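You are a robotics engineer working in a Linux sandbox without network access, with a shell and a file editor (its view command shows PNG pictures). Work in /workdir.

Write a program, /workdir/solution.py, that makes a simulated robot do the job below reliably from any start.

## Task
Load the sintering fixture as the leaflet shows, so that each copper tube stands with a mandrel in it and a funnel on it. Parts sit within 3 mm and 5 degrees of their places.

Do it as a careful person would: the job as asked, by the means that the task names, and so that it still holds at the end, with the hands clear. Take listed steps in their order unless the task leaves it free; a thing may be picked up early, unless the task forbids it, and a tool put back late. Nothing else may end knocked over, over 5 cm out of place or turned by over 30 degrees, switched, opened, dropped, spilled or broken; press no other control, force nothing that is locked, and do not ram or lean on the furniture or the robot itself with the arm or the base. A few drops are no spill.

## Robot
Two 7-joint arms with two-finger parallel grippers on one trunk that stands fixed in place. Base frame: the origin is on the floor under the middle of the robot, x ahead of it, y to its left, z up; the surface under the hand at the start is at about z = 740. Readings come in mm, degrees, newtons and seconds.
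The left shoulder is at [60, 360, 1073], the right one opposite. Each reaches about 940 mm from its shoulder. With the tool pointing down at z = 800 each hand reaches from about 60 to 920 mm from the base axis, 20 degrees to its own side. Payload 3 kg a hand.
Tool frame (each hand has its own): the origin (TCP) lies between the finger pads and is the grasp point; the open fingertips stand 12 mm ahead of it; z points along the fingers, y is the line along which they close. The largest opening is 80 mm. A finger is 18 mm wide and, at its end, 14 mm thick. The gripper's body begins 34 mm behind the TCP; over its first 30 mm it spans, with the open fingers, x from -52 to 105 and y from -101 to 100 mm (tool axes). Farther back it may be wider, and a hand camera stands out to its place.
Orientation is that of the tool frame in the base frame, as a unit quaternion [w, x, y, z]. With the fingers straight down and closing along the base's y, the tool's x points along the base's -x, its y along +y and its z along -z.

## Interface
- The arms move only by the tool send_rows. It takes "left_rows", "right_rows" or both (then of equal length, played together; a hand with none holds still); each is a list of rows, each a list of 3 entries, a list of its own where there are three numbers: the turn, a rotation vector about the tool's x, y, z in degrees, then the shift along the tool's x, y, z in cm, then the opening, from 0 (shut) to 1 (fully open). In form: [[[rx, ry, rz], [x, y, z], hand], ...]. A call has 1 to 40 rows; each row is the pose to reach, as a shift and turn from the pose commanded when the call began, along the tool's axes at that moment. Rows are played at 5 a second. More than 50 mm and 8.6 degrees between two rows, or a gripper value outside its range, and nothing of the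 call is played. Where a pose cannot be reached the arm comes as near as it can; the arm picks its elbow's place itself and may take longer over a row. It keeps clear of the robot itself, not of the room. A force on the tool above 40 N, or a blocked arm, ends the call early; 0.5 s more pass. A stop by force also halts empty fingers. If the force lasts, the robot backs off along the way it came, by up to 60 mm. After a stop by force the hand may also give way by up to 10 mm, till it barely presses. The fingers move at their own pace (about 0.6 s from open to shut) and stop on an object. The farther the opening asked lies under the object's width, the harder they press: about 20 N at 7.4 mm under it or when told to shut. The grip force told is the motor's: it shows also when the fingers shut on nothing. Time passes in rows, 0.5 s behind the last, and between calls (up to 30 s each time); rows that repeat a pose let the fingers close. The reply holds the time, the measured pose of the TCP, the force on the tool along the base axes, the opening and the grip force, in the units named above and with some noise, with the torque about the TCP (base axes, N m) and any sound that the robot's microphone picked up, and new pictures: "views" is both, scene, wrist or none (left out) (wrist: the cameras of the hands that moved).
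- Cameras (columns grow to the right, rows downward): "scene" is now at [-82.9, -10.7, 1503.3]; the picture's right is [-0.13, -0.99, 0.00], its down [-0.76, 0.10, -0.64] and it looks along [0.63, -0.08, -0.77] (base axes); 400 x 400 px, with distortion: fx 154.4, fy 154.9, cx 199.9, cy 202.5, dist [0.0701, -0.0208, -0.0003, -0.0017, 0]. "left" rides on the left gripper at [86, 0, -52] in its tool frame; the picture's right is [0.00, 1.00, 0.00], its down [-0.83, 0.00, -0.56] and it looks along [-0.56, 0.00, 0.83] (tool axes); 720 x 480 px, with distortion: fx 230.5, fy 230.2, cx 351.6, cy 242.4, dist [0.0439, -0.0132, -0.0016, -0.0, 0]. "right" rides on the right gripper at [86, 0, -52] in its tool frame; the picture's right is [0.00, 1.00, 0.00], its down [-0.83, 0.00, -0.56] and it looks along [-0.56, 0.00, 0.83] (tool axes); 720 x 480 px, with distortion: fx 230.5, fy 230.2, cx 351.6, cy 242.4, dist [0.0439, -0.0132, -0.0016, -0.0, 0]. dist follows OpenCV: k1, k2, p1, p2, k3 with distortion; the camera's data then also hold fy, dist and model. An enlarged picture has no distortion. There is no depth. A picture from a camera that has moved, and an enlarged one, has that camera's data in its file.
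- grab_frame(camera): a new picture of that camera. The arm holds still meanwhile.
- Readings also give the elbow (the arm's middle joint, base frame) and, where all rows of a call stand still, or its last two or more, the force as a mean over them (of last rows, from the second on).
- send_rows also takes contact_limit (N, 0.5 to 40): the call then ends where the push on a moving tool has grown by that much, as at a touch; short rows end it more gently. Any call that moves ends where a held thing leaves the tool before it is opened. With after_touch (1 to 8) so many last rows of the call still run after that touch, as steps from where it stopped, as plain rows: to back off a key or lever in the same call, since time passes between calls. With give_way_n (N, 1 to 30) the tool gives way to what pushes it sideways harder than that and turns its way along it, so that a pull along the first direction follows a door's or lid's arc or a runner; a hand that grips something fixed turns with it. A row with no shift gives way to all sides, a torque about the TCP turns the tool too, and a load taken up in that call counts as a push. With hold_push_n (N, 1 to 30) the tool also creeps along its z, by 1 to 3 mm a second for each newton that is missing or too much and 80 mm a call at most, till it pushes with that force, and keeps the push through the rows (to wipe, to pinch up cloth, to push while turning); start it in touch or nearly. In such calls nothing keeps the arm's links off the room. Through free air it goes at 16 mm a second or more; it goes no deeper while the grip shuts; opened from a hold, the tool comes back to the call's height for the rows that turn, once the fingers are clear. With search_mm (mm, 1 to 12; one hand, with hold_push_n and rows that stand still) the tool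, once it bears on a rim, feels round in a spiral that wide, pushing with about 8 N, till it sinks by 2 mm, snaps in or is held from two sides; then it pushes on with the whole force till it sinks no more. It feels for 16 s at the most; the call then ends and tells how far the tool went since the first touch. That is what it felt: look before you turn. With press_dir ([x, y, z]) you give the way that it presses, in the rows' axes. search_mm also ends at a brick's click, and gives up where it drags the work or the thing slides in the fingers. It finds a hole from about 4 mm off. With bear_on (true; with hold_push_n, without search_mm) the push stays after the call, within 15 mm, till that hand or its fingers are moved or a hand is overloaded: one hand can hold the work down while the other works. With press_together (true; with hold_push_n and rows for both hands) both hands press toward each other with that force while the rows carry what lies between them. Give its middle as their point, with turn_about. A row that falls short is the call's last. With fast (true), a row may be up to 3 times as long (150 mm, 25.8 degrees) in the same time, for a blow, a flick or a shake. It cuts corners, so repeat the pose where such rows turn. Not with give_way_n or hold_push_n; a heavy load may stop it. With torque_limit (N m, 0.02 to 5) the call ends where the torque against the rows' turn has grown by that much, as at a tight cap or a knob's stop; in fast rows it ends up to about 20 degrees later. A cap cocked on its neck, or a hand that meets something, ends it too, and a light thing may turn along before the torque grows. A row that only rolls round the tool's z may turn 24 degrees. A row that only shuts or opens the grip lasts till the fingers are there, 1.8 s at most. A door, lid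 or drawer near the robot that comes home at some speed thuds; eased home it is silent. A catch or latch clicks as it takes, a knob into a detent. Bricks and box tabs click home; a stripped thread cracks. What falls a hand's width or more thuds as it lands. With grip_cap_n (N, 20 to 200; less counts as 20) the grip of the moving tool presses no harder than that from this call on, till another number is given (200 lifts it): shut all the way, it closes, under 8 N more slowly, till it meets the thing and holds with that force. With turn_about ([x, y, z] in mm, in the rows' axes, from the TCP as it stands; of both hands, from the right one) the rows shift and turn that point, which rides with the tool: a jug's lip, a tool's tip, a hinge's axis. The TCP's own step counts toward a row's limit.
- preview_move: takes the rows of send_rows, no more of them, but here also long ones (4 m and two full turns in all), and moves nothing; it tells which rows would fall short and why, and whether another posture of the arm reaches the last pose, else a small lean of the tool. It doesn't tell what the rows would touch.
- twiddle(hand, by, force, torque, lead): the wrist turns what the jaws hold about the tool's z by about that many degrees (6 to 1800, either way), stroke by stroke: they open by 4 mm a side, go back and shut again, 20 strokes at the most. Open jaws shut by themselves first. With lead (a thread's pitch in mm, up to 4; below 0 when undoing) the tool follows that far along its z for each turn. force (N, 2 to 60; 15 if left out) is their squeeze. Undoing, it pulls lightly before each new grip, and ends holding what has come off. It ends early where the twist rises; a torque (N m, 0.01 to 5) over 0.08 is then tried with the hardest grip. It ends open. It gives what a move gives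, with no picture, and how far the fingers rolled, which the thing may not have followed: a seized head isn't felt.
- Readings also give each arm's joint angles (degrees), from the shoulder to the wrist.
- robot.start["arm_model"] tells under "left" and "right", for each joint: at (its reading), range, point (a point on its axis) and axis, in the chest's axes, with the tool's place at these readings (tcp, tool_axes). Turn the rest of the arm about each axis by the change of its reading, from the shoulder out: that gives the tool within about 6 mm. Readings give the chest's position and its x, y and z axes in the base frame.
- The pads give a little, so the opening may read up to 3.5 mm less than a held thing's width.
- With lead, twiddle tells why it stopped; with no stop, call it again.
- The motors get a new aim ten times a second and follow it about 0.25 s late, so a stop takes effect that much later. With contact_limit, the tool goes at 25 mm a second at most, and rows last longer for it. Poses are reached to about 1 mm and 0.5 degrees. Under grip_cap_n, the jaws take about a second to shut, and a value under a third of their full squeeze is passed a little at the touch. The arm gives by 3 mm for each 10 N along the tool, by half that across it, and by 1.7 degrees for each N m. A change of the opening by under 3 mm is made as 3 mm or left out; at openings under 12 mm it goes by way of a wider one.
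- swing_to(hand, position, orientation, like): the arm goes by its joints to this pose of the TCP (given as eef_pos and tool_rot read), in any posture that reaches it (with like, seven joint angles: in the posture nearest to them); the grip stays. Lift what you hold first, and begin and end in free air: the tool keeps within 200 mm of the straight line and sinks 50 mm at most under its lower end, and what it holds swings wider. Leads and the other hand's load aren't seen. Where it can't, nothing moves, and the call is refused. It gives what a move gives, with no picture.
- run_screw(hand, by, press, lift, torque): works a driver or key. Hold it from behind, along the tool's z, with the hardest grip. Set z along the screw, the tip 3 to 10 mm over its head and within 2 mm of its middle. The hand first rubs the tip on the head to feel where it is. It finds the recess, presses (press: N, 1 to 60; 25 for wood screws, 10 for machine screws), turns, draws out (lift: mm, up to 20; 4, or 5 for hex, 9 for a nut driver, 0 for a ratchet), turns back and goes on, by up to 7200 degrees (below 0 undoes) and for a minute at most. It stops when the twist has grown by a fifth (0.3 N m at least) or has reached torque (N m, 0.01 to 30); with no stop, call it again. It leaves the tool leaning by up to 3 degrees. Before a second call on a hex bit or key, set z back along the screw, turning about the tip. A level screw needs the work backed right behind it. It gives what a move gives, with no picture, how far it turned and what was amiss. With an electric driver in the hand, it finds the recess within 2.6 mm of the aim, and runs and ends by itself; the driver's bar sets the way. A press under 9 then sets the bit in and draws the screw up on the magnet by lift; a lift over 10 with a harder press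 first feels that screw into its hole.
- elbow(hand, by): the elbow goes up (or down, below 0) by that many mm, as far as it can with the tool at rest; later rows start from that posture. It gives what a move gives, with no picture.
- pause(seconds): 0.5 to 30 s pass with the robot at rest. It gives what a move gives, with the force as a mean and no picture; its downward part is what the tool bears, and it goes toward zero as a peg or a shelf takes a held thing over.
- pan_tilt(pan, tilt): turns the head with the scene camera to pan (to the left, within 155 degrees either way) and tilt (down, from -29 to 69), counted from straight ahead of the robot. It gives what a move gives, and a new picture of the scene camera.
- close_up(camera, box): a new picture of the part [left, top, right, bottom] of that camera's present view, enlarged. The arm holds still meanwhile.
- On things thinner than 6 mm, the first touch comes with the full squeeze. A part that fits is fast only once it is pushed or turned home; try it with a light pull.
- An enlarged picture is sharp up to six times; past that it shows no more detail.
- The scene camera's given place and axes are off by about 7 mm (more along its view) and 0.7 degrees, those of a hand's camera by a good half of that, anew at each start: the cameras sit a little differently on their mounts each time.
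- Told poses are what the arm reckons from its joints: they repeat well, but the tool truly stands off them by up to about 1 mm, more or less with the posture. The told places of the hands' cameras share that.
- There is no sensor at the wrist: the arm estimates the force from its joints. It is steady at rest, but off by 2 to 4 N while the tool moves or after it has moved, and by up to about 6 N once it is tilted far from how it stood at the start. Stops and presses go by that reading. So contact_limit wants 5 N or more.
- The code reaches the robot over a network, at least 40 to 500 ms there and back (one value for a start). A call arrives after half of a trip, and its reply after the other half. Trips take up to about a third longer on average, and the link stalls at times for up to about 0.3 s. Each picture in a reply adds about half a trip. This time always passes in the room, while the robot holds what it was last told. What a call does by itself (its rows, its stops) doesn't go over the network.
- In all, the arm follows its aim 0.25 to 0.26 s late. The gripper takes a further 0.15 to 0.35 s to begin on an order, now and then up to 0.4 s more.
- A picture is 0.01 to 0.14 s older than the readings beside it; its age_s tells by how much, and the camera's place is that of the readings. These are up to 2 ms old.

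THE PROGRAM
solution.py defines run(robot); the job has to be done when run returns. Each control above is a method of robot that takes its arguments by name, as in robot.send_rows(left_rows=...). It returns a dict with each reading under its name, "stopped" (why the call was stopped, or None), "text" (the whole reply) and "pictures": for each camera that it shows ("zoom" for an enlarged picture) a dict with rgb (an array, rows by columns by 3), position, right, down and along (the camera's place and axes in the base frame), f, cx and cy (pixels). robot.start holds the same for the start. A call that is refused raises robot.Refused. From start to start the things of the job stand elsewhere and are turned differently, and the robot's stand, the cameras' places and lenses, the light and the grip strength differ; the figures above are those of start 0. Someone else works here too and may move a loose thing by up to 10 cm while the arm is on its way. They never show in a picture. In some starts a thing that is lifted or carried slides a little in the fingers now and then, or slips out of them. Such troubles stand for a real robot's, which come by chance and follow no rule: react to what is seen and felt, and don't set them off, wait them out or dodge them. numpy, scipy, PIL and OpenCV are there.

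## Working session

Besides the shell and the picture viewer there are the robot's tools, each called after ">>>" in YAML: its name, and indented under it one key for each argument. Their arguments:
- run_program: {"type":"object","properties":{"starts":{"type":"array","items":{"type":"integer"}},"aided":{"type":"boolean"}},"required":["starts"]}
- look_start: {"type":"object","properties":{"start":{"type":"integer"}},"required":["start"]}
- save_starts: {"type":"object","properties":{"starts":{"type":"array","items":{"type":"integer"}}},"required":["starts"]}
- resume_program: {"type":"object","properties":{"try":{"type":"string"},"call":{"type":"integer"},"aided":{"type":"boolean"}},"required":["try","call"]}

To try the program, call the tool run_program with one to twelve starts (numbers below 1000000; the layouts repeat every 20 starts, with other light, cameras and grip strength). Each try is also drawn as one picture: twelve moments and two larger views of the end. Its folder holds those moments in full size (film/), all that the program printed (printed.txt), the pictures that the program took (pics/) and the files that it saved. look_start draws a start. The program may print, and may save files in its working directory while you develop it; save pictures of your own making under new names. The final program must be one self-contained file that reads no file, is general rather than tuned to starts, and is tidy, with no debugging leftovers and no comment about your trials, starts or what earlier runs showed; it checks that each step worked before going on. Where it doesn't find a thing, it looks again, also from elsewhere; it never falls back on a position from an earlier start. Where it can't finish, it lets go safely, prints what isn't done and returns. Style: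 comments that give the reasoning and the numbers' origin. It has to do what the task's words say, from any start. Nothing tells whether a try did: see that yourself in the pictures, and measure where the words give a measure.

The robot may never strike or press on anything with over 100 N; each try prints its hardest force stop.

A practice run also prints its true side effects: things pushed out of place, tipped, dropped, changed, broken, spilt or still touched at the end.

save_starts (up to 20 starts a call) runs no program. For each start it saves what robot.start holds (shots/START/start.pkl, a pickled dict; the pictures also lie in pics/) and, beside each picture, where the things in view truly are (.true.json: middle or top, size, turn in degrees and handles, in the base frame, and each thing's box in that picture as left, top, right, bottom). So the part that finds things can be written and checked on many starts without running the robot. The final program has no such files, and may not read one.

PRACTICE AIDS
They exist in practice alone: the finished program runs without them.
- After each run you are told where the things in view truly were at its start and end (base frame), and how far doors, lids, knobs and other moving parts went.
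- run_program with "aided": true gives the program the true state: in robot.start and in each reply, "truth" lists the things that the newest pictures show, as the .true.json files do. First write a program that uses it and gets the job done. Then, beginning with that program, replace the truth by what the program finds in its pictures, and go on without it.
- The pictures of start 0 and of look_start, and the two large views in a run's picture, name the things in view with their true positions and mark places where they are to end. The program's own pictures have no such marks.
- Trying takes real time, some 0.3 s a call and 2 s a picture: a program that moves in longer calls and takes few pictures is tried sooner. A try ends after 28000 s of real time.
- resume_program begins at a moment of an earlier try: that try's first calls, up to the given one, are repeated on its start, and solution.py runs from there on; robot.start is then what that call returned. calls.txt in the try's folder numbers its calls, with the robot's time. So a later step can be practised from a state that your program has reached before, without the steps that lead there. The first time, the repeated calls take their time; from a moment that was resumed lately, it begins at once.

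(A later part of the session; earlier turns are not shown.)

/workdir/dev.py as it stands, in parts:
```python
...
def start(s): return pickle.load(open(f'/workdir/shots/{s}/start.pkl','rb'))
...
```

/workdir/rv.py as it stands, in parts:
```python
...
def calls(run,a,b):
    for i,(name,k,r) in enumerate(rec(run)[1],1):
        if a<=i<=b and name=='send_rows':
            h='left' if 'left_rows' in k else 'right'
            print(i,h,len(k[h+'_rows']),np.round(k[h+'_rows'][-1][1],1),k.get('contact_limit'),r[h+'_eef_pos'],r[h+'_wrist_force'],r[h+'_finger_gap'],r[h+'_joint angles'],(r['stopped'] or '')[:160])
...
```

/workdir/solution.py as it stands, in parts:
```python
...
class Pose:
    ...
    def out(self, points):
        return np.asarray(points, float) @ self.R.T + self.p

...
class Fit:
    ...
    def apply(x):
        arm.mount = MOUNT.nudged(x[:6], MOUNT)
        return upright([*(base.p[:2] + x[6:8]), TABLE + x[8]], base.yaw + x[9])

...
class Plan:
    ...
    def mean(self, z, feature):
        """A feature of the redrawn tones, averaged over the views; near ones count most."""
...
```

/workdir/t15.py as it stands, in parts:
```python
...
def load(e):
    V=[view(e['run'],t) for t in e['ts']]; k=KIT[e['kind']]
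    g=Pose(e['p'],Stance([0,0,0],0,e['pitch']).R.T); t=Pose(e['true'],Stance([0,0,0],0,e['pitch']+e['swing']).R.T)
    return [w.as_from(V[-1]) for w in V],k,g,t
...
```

View /workdir/v.png

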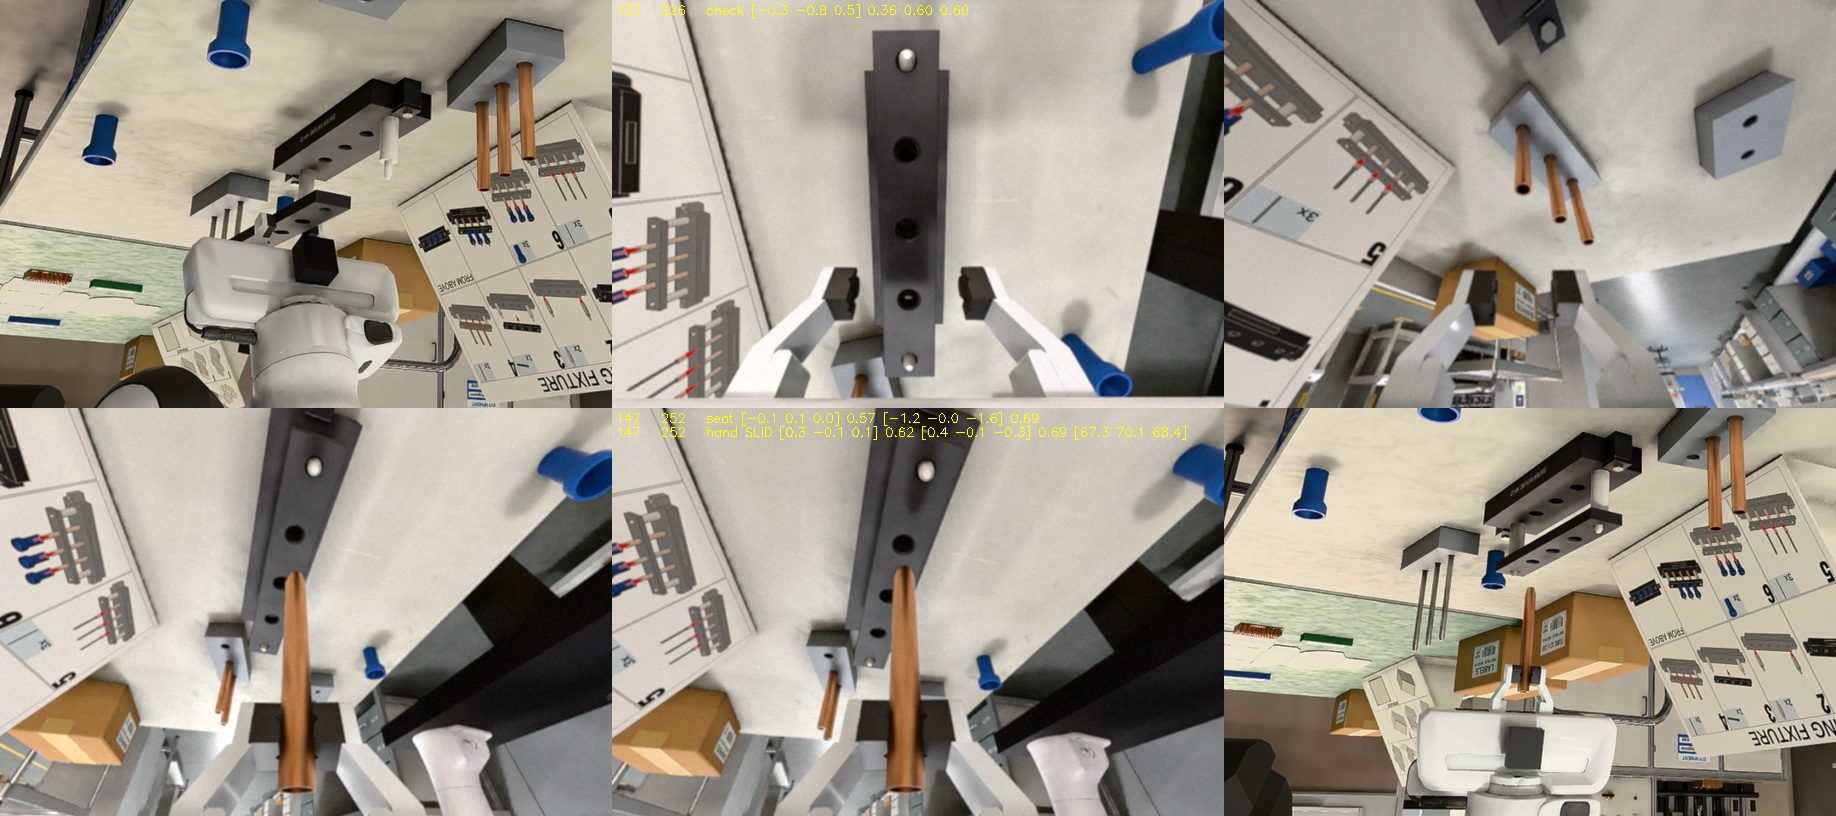

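```bash
cd /workdir && cat > explib.py <<'E'
import numpy as np
from scipy.spatial.transform import Rotation as Ro
Z=np.array([0,0,1.0])
class X:
    def __init__(s,robot,H=None):
        s.robot=robot; s.r=robot.start; s.H=H or ("left" if robot.start["left_finger_gap"]<45 else "right"); s.O="right" if s.H=="left" else "left"; s.out=[]; s.y=None
    def pose(s):
        w,*q=s.r[s.H+"_tool_rot"]; return np.array(s.r[s.H+"_eef_pos"]),Ro.from_quat([*q,w])
    @property
    def f(s): return np.array(s.r[s.H+"_wrist_force"])
    @property
    def gap(s): return s.r[s.H+"_finger_gap"]
    def send(s,rows,**k):
        r=s.r=s.robot.send_rows(**{s.H+"_rows":rows},**k)
        if r["stopped"] and "as much as was asked" not in r["stopped"]: s.out.append("!"+r["stopped"][17:60])
        if "heard" in r["text"]: s.out.append([l for l in r["text"].split("\n") if "heard" in l][0])
        return r
    def go(s,ps,R,o,**k):
        p,Rn=s.pose(); return s.send([[(Rn.inv()*R).as_rotvec(degrees=True).tolist(),(Rn.inv().apply(np.array(q)-p)/10).tolist(),o/80] for q in ps],**k)
    def stay(s,o,n=2,**k): return s.send([[[0,0,0],[0,0,0],o/80]]*n,**k)
    def truth(s,level=True):
        T=s.robot.grab_frame(camera=s.O)["truth"]; T=T["things"] if isinstance(T,dict) else T
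        P,B=[t for t in T if t["name"]=="ceramic post"],[t for t in T if t["name"]=="guide bar"]; s.T=P+B
        if len(P)<2 or not B or any(abs(t["centre"][2]-791)>1 for t in P) or (level and abs(B[0]["centre"][2]-819)>1):
            s.out.append(f"WRECK {[(t['centre'],t['tilt']) for t in P+B]}"); raise StopIteration
        y=np.array([t["yaw"] for t in P]); spin=abs((y-(y if s.y is None else s.y)+180)%360-180).max(); s.y=y
        return f"s{spin:.0f}"
    def tilts(s): return "t"+"".join(str(int(t["tilt"])) for t in s.T)
def v(a,n=1): return ",".join(f"{x:.{n}f}" for x in a)
E
cat > exp5.py <<'E'
PLAN=[(1.2,0),(-1.2,0)]*3+[(0,1.2),(0,-1.2)]*3+[(2,0),(-2,0)]*3
def run(robot):
    x=X(robot); p0,R0=x.pose(); x.truth(); print(x.T[0])
    try:
        for d in PLAN:
            x.go([p0+np.r_[d,0]*0.5,p0+np.r_[d,0],p0+np.r_[d,0]],R0,0); x.truth(); f=x.f; t=x.tilts(); e=x.pose()[0]-p0
            x.stay(50); df=f-x.f; x.out.append(f"[{v(e[:2])} F{v(df[:2],0)} {t}"); x.out.append(x.truth()+"]")
            x.go([p0]*2,R0,50); x.stay(0)
    except StopIteration: pass
    print(" ".join(x.out))
E
cat explib.py exp5.py > solution.py
```

```text
(no output)
```

>>> resume_program:
  try: "020_start38"
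  call: 129
  aided: true

```text
start 38: the program ran to its end; ended at 279 s after 45 calls; force stops 0; side effects: sin bar is still touched; picture: runs/036_start38/film.png
truly, at the start (base frame, mm): ceramic post middle [635.0, 301.0, 792.0], turned -93.0 degrees; ceramic post middle [633.0, 258.0, 792.0], turned -93.0 degrees; guide bar middle [542.0, 117.0, 746.0], turned -37.0 degrees; swaged tube middle [748.0, 296.0, 801.0], turned -75.0 degrees; swaged tube middle [760.0, 253.0, 801.0], turned -75.0 degrees; swaged tube middle [771.0, 211.0, 801.0], turned -75.0 degrees; steel mandrel middle [631.0, -246.0, 813.0], turned -75.0 degrees; steel mandrel middle [643.0, -289.0, 813.0], turned -75.0 degrees; steel mandrel middle [654.0, -331.0, 813.0], turned -75.0 degrees; powder funnel middle [624.0, -175.0, 765.0], turned 28.0 degrees; powder funnel middle [600.0, -94.0, 765.0], turned 69.0 degrees; powder funnel middle [532.0, -126.0, 765.0], turned -156.0 degrees; post stand middle [634.0, 280.0, 755.0], turned -93.0 degrees; mandrel stand middle [643.0, -289.0, 755.0], turned -75.0 degrees; tube stand middle [760.0, 253.0, 755.0], turned -75.0 degrees
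truly, at the end (base frame, mm): ceramic post middle [711.0, -145.0, 791.0], turned -23.0 degrees; ceramic post middle [710.0, 45.0, 791.0], turned -168.0 degrees; guide bar middle [711.0, -51.0, 821.0], turned -89.0 degrees; swaged tube middle [748.0, 296.0, 801.0], turned -75.0 degrees; swaged tube middle [760.0, 253.0, 801.0], turned -75.0 degrees; swaged tube middle [771.0, 211.0, 801.0], turned -75.0 degrees; steel mandrel middle [631.0, -246.0, 813.0], turned -75.0 degrees; steel mandrel middle [643.0, -289.0, 813.0], turned -75.0 degrees; steel mandrel middle [654.0, -331.0, 813.0], turned -75.0 degrees; powder funnel middle [624.0, -175.0, 765.0], turned 28.0 degrees; powder funnel middle [600.0, -94.0, 765.0], turned 69.0 degrees; powder funnel middle [532.0, -126.0, 765.0], turned -156.0 degrees; mandrel stand middle [643.0, -289.0, 755.0], turned -75.0 degrees; sintering leaflet middle [969.0, 18.0, 873.0], turned -99.0 degrees; tube stand middle [760.0, 253.0, 755.0], turned -75.0 degrees; post stand middle [634.0, 280.0, 755.0], turned -93.0 degrees
{'name': 'ceramic post', 'centre': [710.0, -145.0, 791.0], 'size': [18.0, 18.0, 81.0], 'yaw': -18.0, 'tilt': 0, 'foot_top_z': [750.0, 831.0]}
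[1.3,-1.1 F-1,0 t220 s0] [-1.0,0.3 F0,0 t000 s0] [1.6,0.0 F0,0 t220 s0] [-1.1,0.4 F-1,0 t000 s0] [0.9,-0.6 F-0,0 t120 s0] [-0.5,-0.3 F-1,-0 t010 s0] [0.4,1.0 F-1,-1 t121 s0] WRECK [([711.0, -145.0, 791.0], 2), ([710.0, 45.0, 791.0], 0), ([711.0, -51.0, 821.0], 2)]
```

```bash
cd /workdir && cat > exp6.py <<'E'
def run(robot):
    x=X(robot); p0,R0=x.pose(); x.truth(); print(x.tilts(), [t['centre'] for t in x.T])
    try:
        for dx in (0,-0.5,-1,-1.5,-2,-2.5,-1):
            x.go([p0+[dx,0,1.0]]*2,R0,0); x.truth(False); x.out.append(f"{v((x.pose()[0]-p0))}{x.tilts()}{v(x.T[2]['centre'][:2],0)}")
        x.out.append("\n")
        for dy in (-1.5,-1,-0.5,0.5,1,1.5,0):
            x.go([p0+[-1,dy,1.0]]*2,R0,0); x.truth(False); x.out.append(f"{v((x.pose()[0]-p0))}{x.tilts()}{v(x.T[2]['centre'][:2],0)}")
    except StopIteration: pass
    print(" ".join(x.out))
E
cat explib.py exp6.py > solution.py
```

```text
(no output)
```

>>> resume_program:
  try: "020_start34"
  call: 134
  aided: true

```text
start 34: the program ran to its end; ended at 287 s after 29 calls; force stops 0; side effects: sin bar is still touched; picture: runs/037_start34/film.png
truly, at the start (base frame, mm): ceramic post middle [484.0, 186.0, 792.0], turned -124.0 degrees; ceramic post middle [459.0, 149.0, 792.0], turned -124.0 degrees; guide bar middle [469.0, -48.0, 746.0], turned 130.0 degrees; swaged tube middle [600.0, 225.0, 801.0], turned -81.0 degrees; swaged tube middle [607.0, 182.0, 801.0], turned -81.0 degrees; swaged tube middle [613.0, 138.0, 801.0], turned -81.0 degrees; steel mandrel middle [693.0, -148.0, 813.0], turned -102.0 degrees; steel mandrel middle [684.0, -191.0, 813.0], turned -102.0 degrees; steel mandrel middle [675.0, -234.0, 813.0], turned -102.0 degrees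; powder funnel middle [584.0, -336.0, 765.0], turned -97.0 degrees; powder funnel middle [491.0, -376.0, 765.0], turned 13.0 degrees; powder funnel middle [498.0, -445.0, 765.0], turned -64.0 degrees; tube stand middle [607.0, 182.0, 755.0], turned -81.0 degrees; mandrel stand middle [684.0, -191.0, 755.0], turned -102.0 degrees; post stand middle [471.0, 168.0, 755.0], turned -124.0 degrees; sintering leaflet middle [857.0, -99.0, 873.0], turned -94.0 degrees
truly, at the end (base frame, mm): ceramic post middle [610.0, 45.0, 791.0], turned 146.0 degrees; ceramic post middle [610.0, -145.0, 791.0], turned -169.0 degrees; guide bar middle [609.0, -50.0, 820.0], turned 90.0 degrees; swaged tube middle [600.0, 225.0, 801.0], turned -81.0 degrees; swaged tube middle [607.0, 182.0, 801.0], turned -81.0 degrees; swaged tube middle [613.0, 138.0, 801.0], turned -81.0 degrees; steel mandrel middle [693.0, -148.0, 813.0], turned -102.0 degrees; steel mandrel middle [684.0, -191.0, 813.0], turned -102.0 degrees; steel mandrel middle [675.0, -234.0, 813.0], turned -102.0 degrees; powder funnel middle [584.0, -336.0, 765.0], turned -97.0 degrees; powder funnel middle [491.0, -376.0, 765.0], turned 13.0 degrees; powder funnel middle [498.0, -445.0, 765.0], turned -64.0 degrees; mandrel stand middle [684.0, -191.0, 755.0], turned -102.0 degrees; sintering leaflet middle [857.0, -99.0, 873.0], turned -94.0 degrees; tube stand middle [607.0, 182.0, 755.0], turned -81.0 degrees; post stand middle [471.0, 168.0, 755.0], turned -124.0 degrees
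t000 [[610.0, 45.0, 791.0], [610.0, -145.0, 791.0], [611.0, -50.0, 819.0]]
-0.1,0.2,0.4t000611,-50 -0.3,0.4,1.1t000611,-50 -1.3,-0.5,1.5t010609,-51 -1.1,0.7,0.7t100610,-50 -2.6,-0.1,1.4t110608,-51 -2.4,0.0,1.0t110608,-51 -1.0,-0.5,0.3t000610,-51 
 -1.2,-1.5,1.3t110610,-52 -0.2,-1.2,0.6t120611,-52 -1.7,-0.3,1.5t010609,-51 -0.7,0.3,1.2t000610,-50 -0.2,1.5,0.6t110610,-49 -1.5,1.5,1.5t110609,-49 -1.4,0.2,0.9t000609,-50
```

```bash
cd /workdir && python - <<'E'
s=open('explib.py').read()
s=s.replace('def truth(s,level=True):\n        T=s.robot.grab_frame(camera=s.O)','def truth(s,level=True,cam=None):\n        T=s.robot.grab_frame(camera=cam or s.O)')
open('explib.py','w').write(s)
E
cat > exp7.py <<'E'
HOLD=True
def run(robot):
    x=X(robot); p0,R0=x.pose(); o=X(robot,"right")
    o.r=robot.swing_to(hand="right",position=[498,-445,900],orientation=[0,0,1,0]); _,R=o.pose()
    o.go([[498,-445,z] for z in (860,820,800,787,787)],R,60); o.stay(0 if HOLD else 60); o.go([[498,-445,795]]*2,R,0 if HOLD else 60); print(o.gap,o.out)
    try:
        x.truth(cam="left")
        for k in range(14):
            e=x.pose()[0]-p0; x.stay(50); x.stay(50,3); x.out.append(f"[{v(e[:2])}"); x.out.append(x.truth(cam="left")+"]")
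            x.go([p0]*2,R0,50); x.stay(0)
    except StopIteration: pass
    print(" ".join(x.out))
E
cat explib.py exp7.py > solution.py
```

```text
(no output)
```

>>> resume_program:
  try: "020_start34"
  call: 134
  aided: true

```text
start 34: the program ran to its end; ended at 279 s after 8 calls; force stops 0; side effects: sin post1 broken; sin funnel2 is still touched; picture: runs/038_start34/film.png
truly, at the start (base frame, mm): ceramic post middle [484.0, 186.0, 792.0], turned -124.0 degrees; ceramic post middle [459.0, 149.0, 792.0], turned -124.0 degrees; guide bar middle [469.0, -48.0, 746.0], turned 130.0 degrees; swaged tube middle [600.0, 225.0, 801.0], turned -81.0 degrees; swaged tube middle [607.0, 182.0, 801.0], turned -81.0 degrees; swaged tube middle [613.0, 138.0, 801.0], turned -81.0 degrees; steel mandrel middle [693.0, -148.0, 813.0], turned -102.0 degrees; steel mandrel middle [684.0, -191.0, 813.0], turned -102.0 degrees; steel mandrel middle [675.0, -234.0, 813.0], turned -102.0 degrees; powder funnel middle [584.0, -336.0, 765.0], turned -97.0 degrees; powder funnel middle [491.0, -376.0, 765.0], turned 13.0 degrees; powder funnel middle [498.0, -445.0, 765.0], turned -64.0 degrees; tube stand middle [607.0, 182.0, 755.0], turned -81.0 degrees; mandrel stand middle [684.0, -191.0, 755.0], turned -102.0 degrees; post stand middle [471.0, 168.0, 755.0], turned -124.0 degrees; sintering leaflet middle [857.0, -99.0, 873.0], turned -94.0 degrees
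truly, at the end (base frame, mm): ceramic post middle [610.0, 45.0, 791.0], turned -142.0 degrees; ceramic post middle [12452.0, 7498.0, -59978.0], turned -175.0 degrees; guide bar middle [617.0, -44.0, 774.0], turned 71.0 degrees; swaged tube middle [600.0, 225.0, 801.0], turned -81.0 degrees; swaged tube middle [607.0, 182.0, 801.0], turned -81.0 degrees; swaged tube middle [613.0, 138.0, 801.0], turned -81.0 degrees; steel mandrel middle [693.0, -148.0, 813.0], turned -102.0 degrees; steel mandrel middle [687.0, -191.0, 813.0], turned -97.0 degrees; steel mandrel middle [675.0, -234.0, 813.0], turned -102.0 degrees; powder funnel middle [584.0, -336.0, 765.0], turned -97.0 degrees; powder funnel middle [491.0, -376.0, 765.0], turned 13.0 degrees; powder funnel middle [499.0, -445.0, 772.0], turned -64.0 degrees; mandrel stand middle [684.0, -191.0, 755.0], turned -102.0 degrees; sintering leaflet middle [857.0, -99.0, 873.0], turned -94.0 degrees; tube stand middle [607.0, 182.0, 755.0], turned -81.0 degrees; post stand middle [471.0, 168.0, 755.0], turned -124.0 degrees
33.0 []
heard: crash [0.0,0.0 WRECK [([610.0, 45.0, 791.0], 0), ([12452.0, 7498.0, -59978.0], 2), ([617.0, -44.0, 774.0], 0)]
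```

```bash
cd /workdir && cat > t27.py <<'E'
import glob,pickle,numpy as np,re
for f in sorted(glob.glob('runs/*/rec.pkl')):
    run=f.split('/')[1]
    if run<'011': continue
    try: st,calls,_=pickle.load(open(f,'rb'))
    except Exception as e: continue
    for i,(name,k,r) in enumerate(calls,1):
        if name!='send_rows' or i<2: continue
        h='left' if 'left_rows' in k else 'right'; pr=calls[i-2][2]
        if h+'_finger_gap' in pr and 34.5<pr[h+'_finger_gap']<37 and pr[h+'_finger_force']>5 and r[h+'_finger_force']<2 and 815<pr[h+'_eef_pos'][2]<840:
            w,x,y,z=pr[h+'_tool_rot']
            from scipy.spatial.transform import Rotation as Ro
            R=Ro.from_quat([x,y,z,w]).as_matrix()
            heard=[(j,l) for j,c in enumerate(calls,1) for l in c[2].get('text','').split('\n') if 'crash' in l]
            print(run,i,h[0],pr[h+'_finger_force'],pr[h+'_eef_pos'],'head %.1f roll %.2f'%(np.degrees(np.arctan2(R[1,1],R[0,1]))-90,np.degrees(np.arcsin(R[2,1]))),'dF',np.round(np.array(pr[h+'_wrist_force'])-r[h+'_wrist_force'],0),heard[:1]); break
E
python t27.py
```

```text
011_start0 85 r 20.1 [611.2, -49.8, 826.4] head -269.6 roll -0.24 dF [-0. -0. -0.] []
011_start1 85 l 28.7 [710.4, 48.7, 831.3] head -90.2 roll -0.08 dF [-2.  1.  4.] []
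011_start12 85 r 27.2 [711.2, 0.3, 826.7] head 89.7 roll 0.24 dF [-1.  1.  1.] []
011_start15 86 r 31.4 [760.7, -49.2, 828.1] head -269.6 roll 0.04 dF [-1. -1.  3.] []
011_start2 83 r 36.2 [661.3, -115.8, 825.8] head -269.4 roll -0.08 dF [-1. -0.  0.] []
011_start5 97 r 38.8 [709.9, -99.9, 825.4] head -269.6 roll -0.24 dF [ 0.  0. -1.] []
011_start7 84 l 34.6 [710.1, 49.8, 825.9] head -89.8 roll -0.08 dF [ 0. -0. -1.] []
011_start8 84 l 30.0 [610.4, -101.3, 825.9] head -90.3 roll 0.32 dF [-1.  0.  1.] []
011_start9 101 l 33.9 [710.3, -31.1, 827.3] head -90.2 roll 0.27 dF [ 0. -1.  3.] []
012_start0 94 r 20.2 [610.8, -50.3, 826.2] head -269.8 roll 0.00 dF [-0.  0. -0.] []
012_start12 105 r 26.7 [710.8, 0.1, 825.5] head 89.7 roll -0.16 dF [-0. -0. -0.] []
012_start15 94 r 31.0 [761.6, -49.0, 827.4] head -269.8 roll -0.02 dF [-0. -0. -1.] []
012_start2 92 r 35.9 [661.0, -115.9, 825.6] head 90.0 roll 0.16 dF [-1. -0. -0.] []
012_start3 94 r 39.0 [660.8, -67.5, 829.2] head -269.7 roll -0.09 dF [-1. -0.  1.] []
012_start9 111 r 33.8 [710.3, -49.6, 825.5] head -269.8 roll 0.00 dF [-0. -0. -0.] []
013_start17 98 r 33.8 [711.0, 1.8, 830.1] head 89.7 roll 0.23 dF [-1.  0. -0.] []
013_start19 96 l 40.2 [710.8, -0.3, 828.4] head -90.3 roll 0.00 dF [ 0. -0. -1.] []
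013_start4 98 l 25.8 [660.1, -18.1, 830.8] head -89.8 roll 0.09 dF [-0.  0. -0.] []
013_start6 97 r 26.9 [660.1, -50.1, 828.7] head 89.8 roll 0.08 dF [-0.  0.  0.] []
015_start12 106 l 27.2 [710.7, -1.2, 831.2] head -90.6 roll 0.10 dF [-1. -1. -0.] []
015_start13 117 r 21.6 [711.1, -50.2, 828.3] head 89.8 roll 0.16 dF [-0. -0. -0.] []
015_start15 100 r 31.0 [760.8, -50.7, 830.7] head 89.8 roll 0.17 dF [-0. -0.  0.] []
015_start19 110 r 39.2 [710.3, -0.5, 828.5] head -90.2 roll -0.08 dF [-0. -0. -0.] []
015_start9 121 r 33.5 [710.6, -51.0, 829.9] head -269.8 roll 0.16 dF [-0.  1. -2.] []
018_start21 125 l 30.0 [710.6, 49.4, 826.1] head -90.8 roll -0.16 dF [-0. -1. -0.] []
018_start25 101 r 26.6 [710.9, -100.0, 827.0] head 89.7 roll 0.05 dF [-0. -0. -1.] []
018_start27 110 l 43.8 [708.9, 49.7, 825.6] head -90.2 roll -0.00 dF [-0. -0. -1.] []
018_start28 106 l 27.7 [610.3, -100.1, 825.3] head -90.0 roll -0.08 dF [-0. -0. -0.] []
018_start30 106 l 26.3 [560.8, 49.5, 825.7] head -90.2 roll 0.00 dF [0. 0. 1.] []
020_start34 135 l 36.9 [611.0, -50.3, 827.0] head -89.8 roll 0.02 dF [-1. -1. -0.] []
020_start38 130 r 38.9 [710.4, -48.3, 825.1] head 90.0 roll 0.08 dF [-1.  0. -0.] []
034_start11 127 r 21.6 [660.5, 0.6, 825.8] head -269.8 roll -0.16 dF [-0.  0. -0.] []
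034_start14 108 l 27.2 [610.5, -51.3, 829.2] head -90.2 roll 0.14 dF [ 0.  1. -1.] []
034_start16 129 r 20.0 [660.8, 50.2, 826.0] head -270.0 roll 0.08 dF [-0.  0. -1.] []
034_start18 111 r 22.5 [710.5, -48.9, 826.4] head -269.7 roll 0.16 dF [-0. -0.  0.] []
034_start54 114 l 45.5 [610.6, -51.5, 828.1] head -90.2 roll 0.06 dF [-0.  1.  0.] []
035_start40 120 r 25.2 [610.5, -48.9, 827.5] head 89.7 roll -0.03 dF [ 1.  2. -2.] []
035_start41 135 l 40.1 [709.9, 49.7, 825.2] head -90.2 roll 0.24 dF [-1.  1.  2.] []
035_start42 130 r 35.5 [660.2, -131.6, 827.9] head -269.7 roll -0.03 dF [-0.  0.  0.] [(150, 'heard: crash')]
035_start43 129 r 33.0 [661.2, -49.3, 827.3] head -269.9 roll 0.07 dF [-0.  0. -1.] []
035_start45 120 r 33.0 [710.4, -100.8, 826.8] head -269.6 roll -0.12 dF [-1.  0.  0.] []
```

```bash
cd /workdir && cat >> explib.py <<'E'
def settle(x,p,R,o,tol=0.25,n=6):
    for _ in range(n):
        if np.linalg.norm((x.pose()[0]-p)*[1,1,0.6])<tol: break
        x.go([p]*2,R,o)
E
cat > exp8.py <<'E'
PLAN=[(-1.0,0.2)]*8+[(1.2,0.2)]*6+[(0,0)]*8
def run(robot):
    x=X(robot); p0,R0=x.pose(); x.truth()
    try:
        for k,d in enumerate(PLAN):
            p=p0+np.r_[d,0.2]
            settle(x,p,R0,0 if k==0 else 50)
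            if k: x.stay(0)
            x.truth(); e=x.pose()[0]-p0; x.out.append(f"[{v(e)} {x.tilts()}"); x.stay(50); x.stay(50,3); x.out.append(x.truth()+"]")
    except StopIteration: pass
    print(" ".join(x.out))
E
cat explib.py exp8.py > solution.py
```

```text
(no output)
```

>>> resume_program:
  try: "020_start34"
  call: 134
  aided: true

```text
start 34: the program ran to its end; ended at 522 s after 223 calls; force stops 0; side effects: none; picture: runs/039_start34/film.png
truly, at the start (base frame, mm): ceramic post middle [484.0, 186.0, 792.0], turned -124.0 degrees; ceramic post middle [459.0, 149.0, 792.0], turned -124.0 degrees; guide bar middle [469.0, -48.0, 746.0], turned 130.0 degrees; swaged tube middle [600.0, 225.0, 801.0], turned -81.0 degrees; swaged tube middle [607.0, 182.0, 801.0], turned -81.0 degrees; swaged tube middle [613.0, 138.0, 801.0], turned -81.0 degrees; steel mandrel middle [693.0, -148.0, 813.0], turned -102.0 degrees; steel mandrel middle [684.0, -191.0, 813.0], turned -102.0 degrees; steel mandrel middle [675.0, -234.0, 813.0], turned -102.0 degrees; powder funnel middle [584.0, -336.0, 765.0], turned -97.0 degrees; powder funnel middle [491.0, -376.0, 765.0], turned 13.0 degrees; powder funnel middle [498.0, -445.0, 765.0], turned -64.0 degrees; tube stand middle [607.0, 182.0, 755.0], turned -81.0 degrees; mandrel stand middle [684.0, -191.0, 755.0], turned -102.0 degrees; post stand middle [471.0, 168.0, 755.0], turned -124.0 degrees; sintering leaflet middle [857.0, -99.0, 873.0], turned -94.0 degrees
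truly, at the end (base frame, mm): ceramic post middle [610.0, 44.0, 791.0], turned 151.0 degrees; ceramic post middle [610.0, -145.0, 791.0], turned 163.0 degrees; guide bar middle [616.0, -56.0, 819.0], turned 90.0 degrees; swaged tube middle [600.0, 225.0, 801.0], turned -81.0 degrees; swaged tube middle [607.0, 182.0, 801.0], turned -81.0 degrees; swaged tube middle [613.0, 138.0, 801.0], turned -81.0 degrees; steel mandrel middle [693.0, -148.0, 813.0], turned -102.0 degrees; steel mandrel middle [684.0, -191.0, 813.0], turned -102.0 degrees; steel mandrel middle [675.0, -234.0, 813.0], turned -102.0 degrees; powder funnel middle [584.0, -336.0, 765.0], turned -97.0 degrees; powder funnel middle [491.0, -376.0, 765.0], turned 13.0 degrees; powder funnel middle [498.0, -445.0, 765.0], turned -64.0 degrees; mandrel stand middle [684.0, -191.0, 755.0], turned -102.0 degrees; sintering leaflet middle [857.0, -99.0, 873.0], turned -94.0 degrees; tube stand middle [607.0, 182.0, 755.0], turned -81.0 degrees; post stand middle [471.0, 168.0, 755.0], turned -124.0 degrees
[-1.0,0.0,0.0 t000 s28] [4.0,0.9,2.6 t111 s0] [4.0,2.2,2.8 t111 s0] [4.0,2.0,2.5 t111 s0] [3.7,1.8,3.0 t111 s0] [4.3,2.3,2.5 t111 s0] [4.0,1.3,3.2 t111 s0] [3.7,1.7,3.6 t111 s0] [4.4,1.7,3.6 t111 s0] [4.3,1.7,2.1 t111 s0] [4.4,0.9,2.7 t111 s0] [4.4,1.2,2.9 t111 s0] [4.2,1.6,3.1 t111 s0] [4.2,1.5,3.7 t111 s0] [4.1,0.6,2.9 t111 s0] [4.2,1.4,2.9 t111 s0] [4.1,1.1,2.9 t111 s0] [4.2,1.1,2.7 t111 s0] [4.2,1.3,2.6 t111 s0] [4.3,1.6,3.0 t111 s0] [4.0,1.3,3.7 t111 s0] [4.1,1.6,3.4 t111 s0]
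```

```bash
cd /workdir && cat > exp9.py <<'E'
def run(robot):
    x=X(robot,"left"); p0,R0=x.pose()
    x.go([p0+Z*20,p0+Z*40,p0+Z*40],R0,70)
    robot.grab_frame(camera="left"); robot.close_up(camera="left",box=[240,0,480,160]); robot.close_up(camera="left",box=[260,300,440,420])
    x.truth(); print(x.T,x.out)
E
cat explib.py exp9.py > solution.py; head -16 runs/039_start34/calls.txt | tail -8; sed -n 134,146p runs/039_start34/calls.txt
```

```text
9 19.3 s close_up
10 21.1 s send_rows
11 21.3 s close_up
12 24.0 s send_rows
13 24.2 s close_up
14 24.5 s grab_frame
15 27.2 s send_rows
16 27.4 s close_up
134 267.1 s send_rows
135 267.3 s grab_frame
136 268.5 s send_rows
137 269.6 s send_rows
138 270.7 s send_rows
139 271.9 s send_rows
140 272.9 s send_rows
141 274.1 s send_rows
142 274.3 s grab_frame
143 275.8 s send_rows
144 277.1 s send_rows
145 277.4 s grab_frame
146 278.6 s send_rows
```

>>> resume_program:
  try: "039_start34"
  call: 145
  aided: true

```text
start 34: the program ran to its end; ended at 281 s after 5 calls; force stops 0; side effects: none; picture: runs/040_start34/film.png
truly, at the start (base frame, mm): ceramic post middle [484.0, 186.0, 792.0], turned -124.0 degrees; ceramic post middle [459.0, 149.0, 792.0], turned -124.0 degrees; guide bar middle [469.0, -48.0, 746.0], turned 130.0 degrees; swaged tube middle [600.0, 225.0, 801.0], turned -81.0 degrees; swaged tube middle [607.0, 182.0, 801.0], turned -81.0 degrees; swaged tube middle [613.0, 138.0, 801.0], turned -81.0 degrees; steel mandrel middle [693.0, -148.0, 813.0], turned -102.0 degrees; steel mandrel middle [684.0, -191.0, 813.0], turned -102.0 degrees; steel mandrel middle [675.0, -234.0, 813.0], turned -102.0 degrees; powder funnel middle [584.0, -336.0, 765.0], turned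 -97.0 degrees; powder funnel middle [491.0, -376.0, 765.0], turned 13.0 degrees; powder funnel middle [498.0, -445.0, 765.0], turned -64.0 degrees; tube stand middle [607.0, 182.0, 755.0], turned -81.0 degrees; mandrel stand middle [684.0, -191.0, 755.0], turned -102.0 degrees; post stand middle [471.0, 168.0, 755.0], turned -124.0 degrees; sintering leaflet middle [857.0, -99.0, 873.0], turned -94.0 degrees
truly, at the end (base frame, mm): ceramic post middle [610.0, 44.0, 791.0], turned 151.0 degrees; ceramic post middle [610.0, -145.0, 791.0], turned 163.0 degrees; guide bar middle [615.0, -56.0, 819.0], turned 90.0 degrees; swaged tube middle [600.0, 225.0, 801.0], turned -81.0 degrees; swaged tube middle [607.0, 182.0, 801.0], turned -81.0 degrees; swaged tube middle [613.0, 138.0, 801.0], turned -81.0 degrees; steel mandrel middle [693.0, -148.0, 813.0], turned -102.0 degrees; steel mandrel middle [684.0, -191.0, 813.0], turned -102.0 degrees; steel mandrel middle [675.0, -234.0, 813.0], turned -102.0 degrees; powder funnel middle [584.0, -336.0, 765.0], turned -97.0 degrees; powder funnel middle [491.0, -376.0, 765.0], turned 13.0 degrees; powder funnel middle [498.0, -445.0, 765.0], turned -64.0 degrees; mandrel stand middle [684.0, -191.0, 755.0], turned -102.0 degrees; sintering leaflet middle [857.0, -99.0, 873.0], turned -94.0 degrees; tube stand middle [607.0, 182.0, 755.0], turned -81.0 degrees; post stand middle [471.0, 168.0, 755.0], turned -124.0 degrees
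[{'name': 'ceramic post', 'centre': [610.0, 44.0, 791.0], 'size': [18.0, 18.0, 81.0], 'yaw': 151.0, 'tilt': 1, 'foot_top_z': [750.0, 831.0]}, {'name': 'ceramic post', 'centre': [610.0, -145.0, 791.0], 'size': [18.0, 18.0, 81.0], 'yaw': 163.0, 'tilt': 1, 'foot_top_z': [750.0, 831.0]}, {'name': 'guide bar', 'centre': [615.0, -56.0, 819.0], 'size': [220.0, 36.0, 12.0], 'yaw': 90.0, 'tilt': 1, 'foot_top_z': [813.0, 826.0]}] []
```

```bash
cd /workdir && ls runs/040_start34/pics && python - <<'E'
import cv2,glob,numpy as np
F=sorted(glob.glob('runs/040_start34/pics/*.png'))[-4:]
I=[cv2.resize(cv2.imread(f),(720,480)) for f in F]
cv2.imwrite('v.png',np.vstack([np.hstack(I[:2]),np.hstack(I[2:])]))
E
```

```text
173_right.json
173_right.png
176_left.json
176_left.png
177_zoom.json
177_zoom.png
178_zoom.json
178_zoom.png
179_right.json
179_right.png
```

View /workdir/v.png

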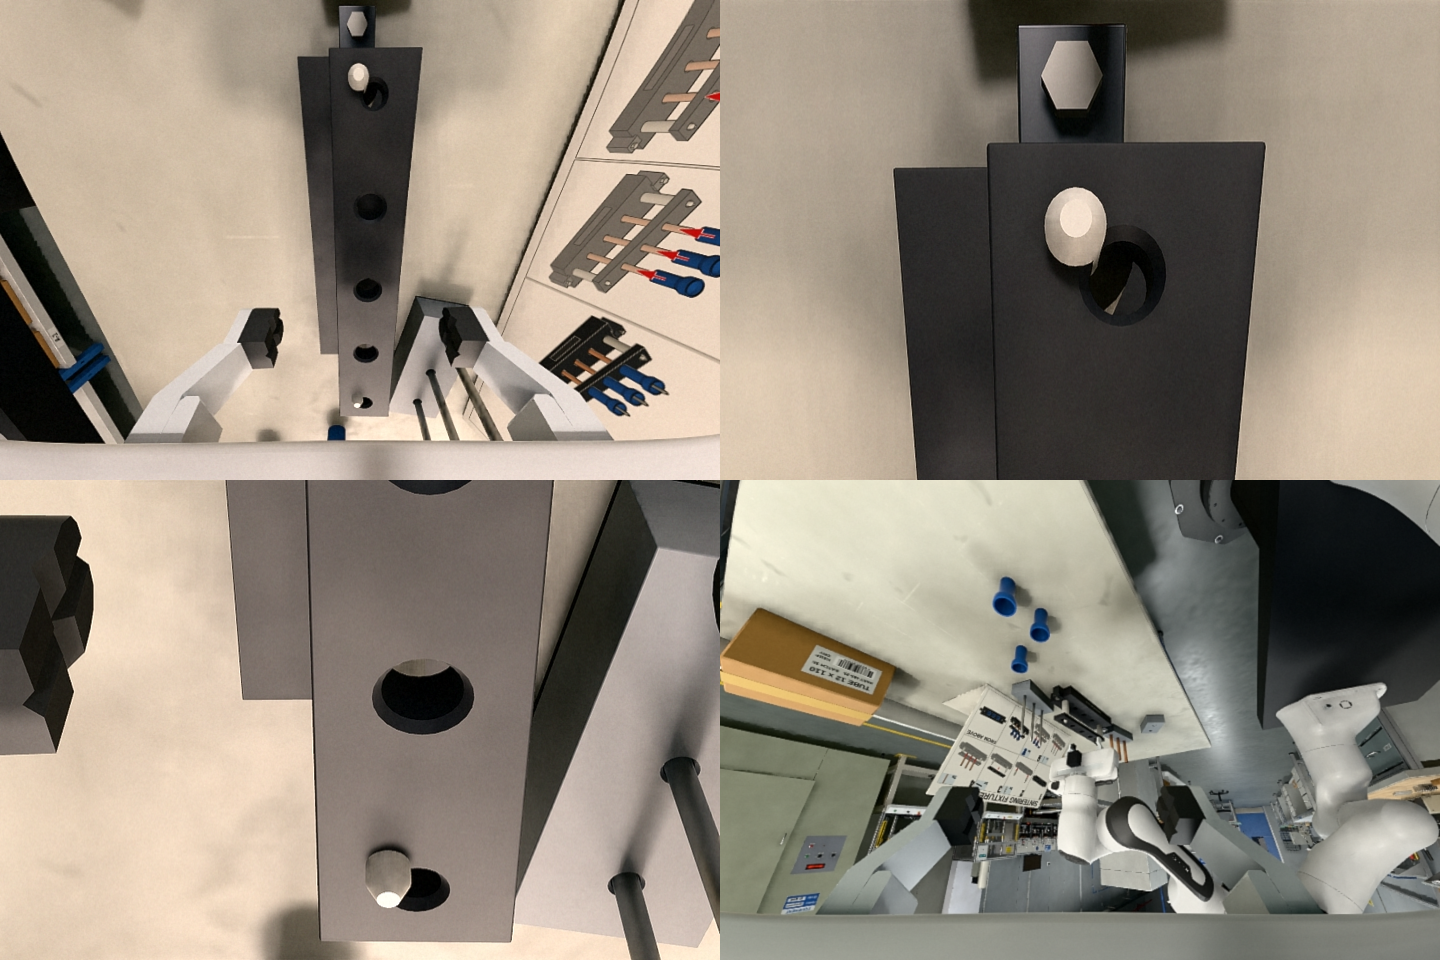

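```bash
cd /workdir && python - <<'E'
s=open('explib.py').read()
s=s.replace('(level and abs(B[0]["centre"][2]-819)>1):','(level and abs(B[0]["centre"][2]-819)>1) or np.linalg.norm(np.mean([t["centre"] for t in P],0)[:2]-B[0]["centre"][:2])>3.5:')
open('explib.py','w').write(s)
E
cat > exp10.py <<'E'
N=14
def run(robot):
    x=X(robot); p0,R0=x.pose(); x.truth(); print([t['yaw'] for t in x.T])
    try:
        for k in range(N):
            if k: x.go([p0]*2,R0,50); x.stay(0)
            x.truth(); x.out.append(x.tilts()); x.stay(50); x.stay(50,3); x.out.append(x.truth())
    except StopIteration: pass
    print(" ".join(x.out))
E
cat explib.py exp10.py > solution.py
```

```text
(no output)
```

>>> resume_program:
  try: "034_start14"
  call: 107
  aided: true

```text
start 14: the program ran to its end; ended at 264 s after 83 calls; force stops 0; side effects: none; picture: runs/041_start14/film.png
truly, at the start (base frame, mm): ceramic post middle [484.0, 186.0, 792.0], turned -124.0 degrees; ceramic post middle [459.0, 149.0, 792.0], turned -124.0 degrees; guide bar middle [469.0, -48.0, 746.0], turned 130.0 degrees; swaged tube middle [600.0, 225.0, 801.0], turned -81.0 degrees; swaged tube middle [607.0, 182.0, 801.0], turned -81.0 degrees; swaged tube middle [613.0, 138.0, 801.0], turned -81.0 degrees; steel mandrel middle [693.0, -148.0, 813.0], turned -102.0 degrees; steel mandrel middle [684.0, -191.0, 813.0], turned -102.0 degrees; steel mandrel middle [675.0, -234.0, 813.0], turned -102.0 degrees; powder funnel middle [584.0, -336.0, 765.0], turned -97.0 degrees; powder funnel middle [491.0, -376.0, 765.0], turned 13.0 degrees; powder funnel middle [498.0, -445.0, 765.0], turned -64.0 degrees; post stand middle [471.0, 168.0, 755.0], turned -124.0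 degrees; tube stand middle [607.0, 182.0, 755.0], turned -81.0 degrees; mandrel stand middle [684.0, -191.0, 755.0], turned -102.0 degrees; sintering leaflet middle [857.0, -99.0, 873.0], turned -94.0 degrees
truly, at the end (base frame, mm): ceramic post middle [610.0, -145.0, 791.0], turned -168.0 degrees; ceramic post middle [610.0, 45.0, 791.0], turned -124.0 degrees; guide bar middle [610.0, -50.0, 819.0], turned 90.0 degrees; swaged tube middle [600.0, 225.0, 801.0], turned -81.0 degrees; swaged tube middle [607.0, 182.0, 801.0], turned -81.0 degrees; swaged tube middle [613.0, 138.0, 801.0], turned -81.0 degrees; steel mandrel middle [693.0, -148.0, 813.0], turned -102.0 degrees; steel mandrel middle [684.0, -191.0, 813.0], turned -102.0 degrees; steel mandrel middle [675.0, -234.0, 813.0], turned -102.0 degrees; powder funnel middle [584.0, -336.0, 765.0], turned -97.0 degrees; powder funnel middle [491.0, -376.0, 765.0], turned 13.0 degrees; powder funnel middle [498.0, -445.0, 765.0], turned -64.0 degrees; mandrel stand middle [684.0, -191.0, 755.0], turned -102.0 degrees; sintering leaflet middle [857.0, -99.0, 873.0], turned -94.0 degrees; tube stand middle [607.0, 182.0, 755.0], turned -81.0 degrees; post stand middle [471.0, 168.0, 755.0], turned -124.0 degrees
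[-169.0, -124.0, 90.0]
t000 s0 t000 s0 t000 s0 t000 s0 t000 s1 t000 s0 t000 s0 t000 s0 t000 s0 t000 s0 t000 s0 t000 s0 t000 s0 t000 s0
```

>>> resume_program:
  try: "035_start42"
  call: 129
  aided: true

```text
start 42: the program ran to its end; ended at 296 s after 83 calls; force stops 0; side effects: none; picture: runs/042_start42/film.png
truly, at the start (base frame, mm): ceramic post middle [521.0, 178.0, 792.0], turned -84.0 degrees; ceramic post middle [525.0, 134.0, 792.0], turned -84.0 degrees; guide bar middle [530.0, -261.0, 746.0], turned 94.0 degrees; swaged tube middle [693.0, 117.0, 801.0], turned -78.0 degrees; swaged tube middle [702.0, 74.0, 801.0], turned -78.0 degrees; swaged tube middle [711.0, 32.0, 801.0], turned -78.0 degrees; steel mandrel middle [638.0, -401.0, 813.0], turned -93.0 degrees; steel mandrel middle [636.0, -444.0, 813.0], turned -93.0 degrees; steel mandrel middle [634.0, -488.0, 813.0], turned -93.0 degrees; powder funnel middle [466.0, 18.0, 765.0], turned -68.0 degrees; powder funnel middle [718.0, -442.0, 765.0], turned 136.0 degrees; powder funnel middle [436.0, -288.0, 765.0], turned -34.0 degrees; mandrel stand middle [636.0, -444.0, 755.0], turned -93.0 degrees; post stand middle [523.0, 156.0, 755.0], turned -84.0 degrees; tube stand middle [702.0, 75.0, 755.0], turned -78.0 degrees; graphite carton middle [985.0, 350.0, 795.0], turned -93.0 degrees
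truly, at the end (base frame, mm): ceramic post middle [660.0, -245.0, 791.0], turned -129.0 degrees; ceramic post middle [660.0, -55.0, 791.0], turned -99.0 degrees; guide bar middle [660.0, -150.0, 819.0], turned 90.0 degrees; swaged tube middle [693.0, 117.0, 801.0], turned -78.0 degrees; swaged tube middle [702.0, 74.0, 801.0], turned -78.0 degrees; swaged tube middle [711.0, 32.0, 801.0], turned -78.0 degrees; steel mandrel middle [638.0, -401.0, 813.0], turned -93.0 degrees; steel mandrel middle [636.0, -444.0, 813.0], turned -93.0 degrees; steel mandrel middle [634.0, -488.0, 813.0], turned -93.0 degrees; powder funnel middle [466.0, 18.0, 765.0], turned -68.0 degrees; powder funnel middle [718.0, -442.0, 765.0], turned 136.0 degrees; powder funnel middle [436.0, -288.0, 765.0], turned -34.0 degrees; tube stand middle [702.0, 75.0, 755.0], turned -78.0 degrees; sintering leaflet middle [936.0, -157.0, 873.0], turned -84.0 degrees; mandrel stand middle [636.0, -444.0, 755.0], turned -93.0 degrees; post stand middle [523.0, 156.0, 755.0], turned -84.0 degrees
[-129.0, -99.0, 90.0]
t000 s0 t000 s0 t000 s0 t000 s0 t000 s0 t000 s0 t001 s0 t001 s0 t000 s0 t000 s0 t000 s0 t000 s0 t000 s0 t000 s0
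```

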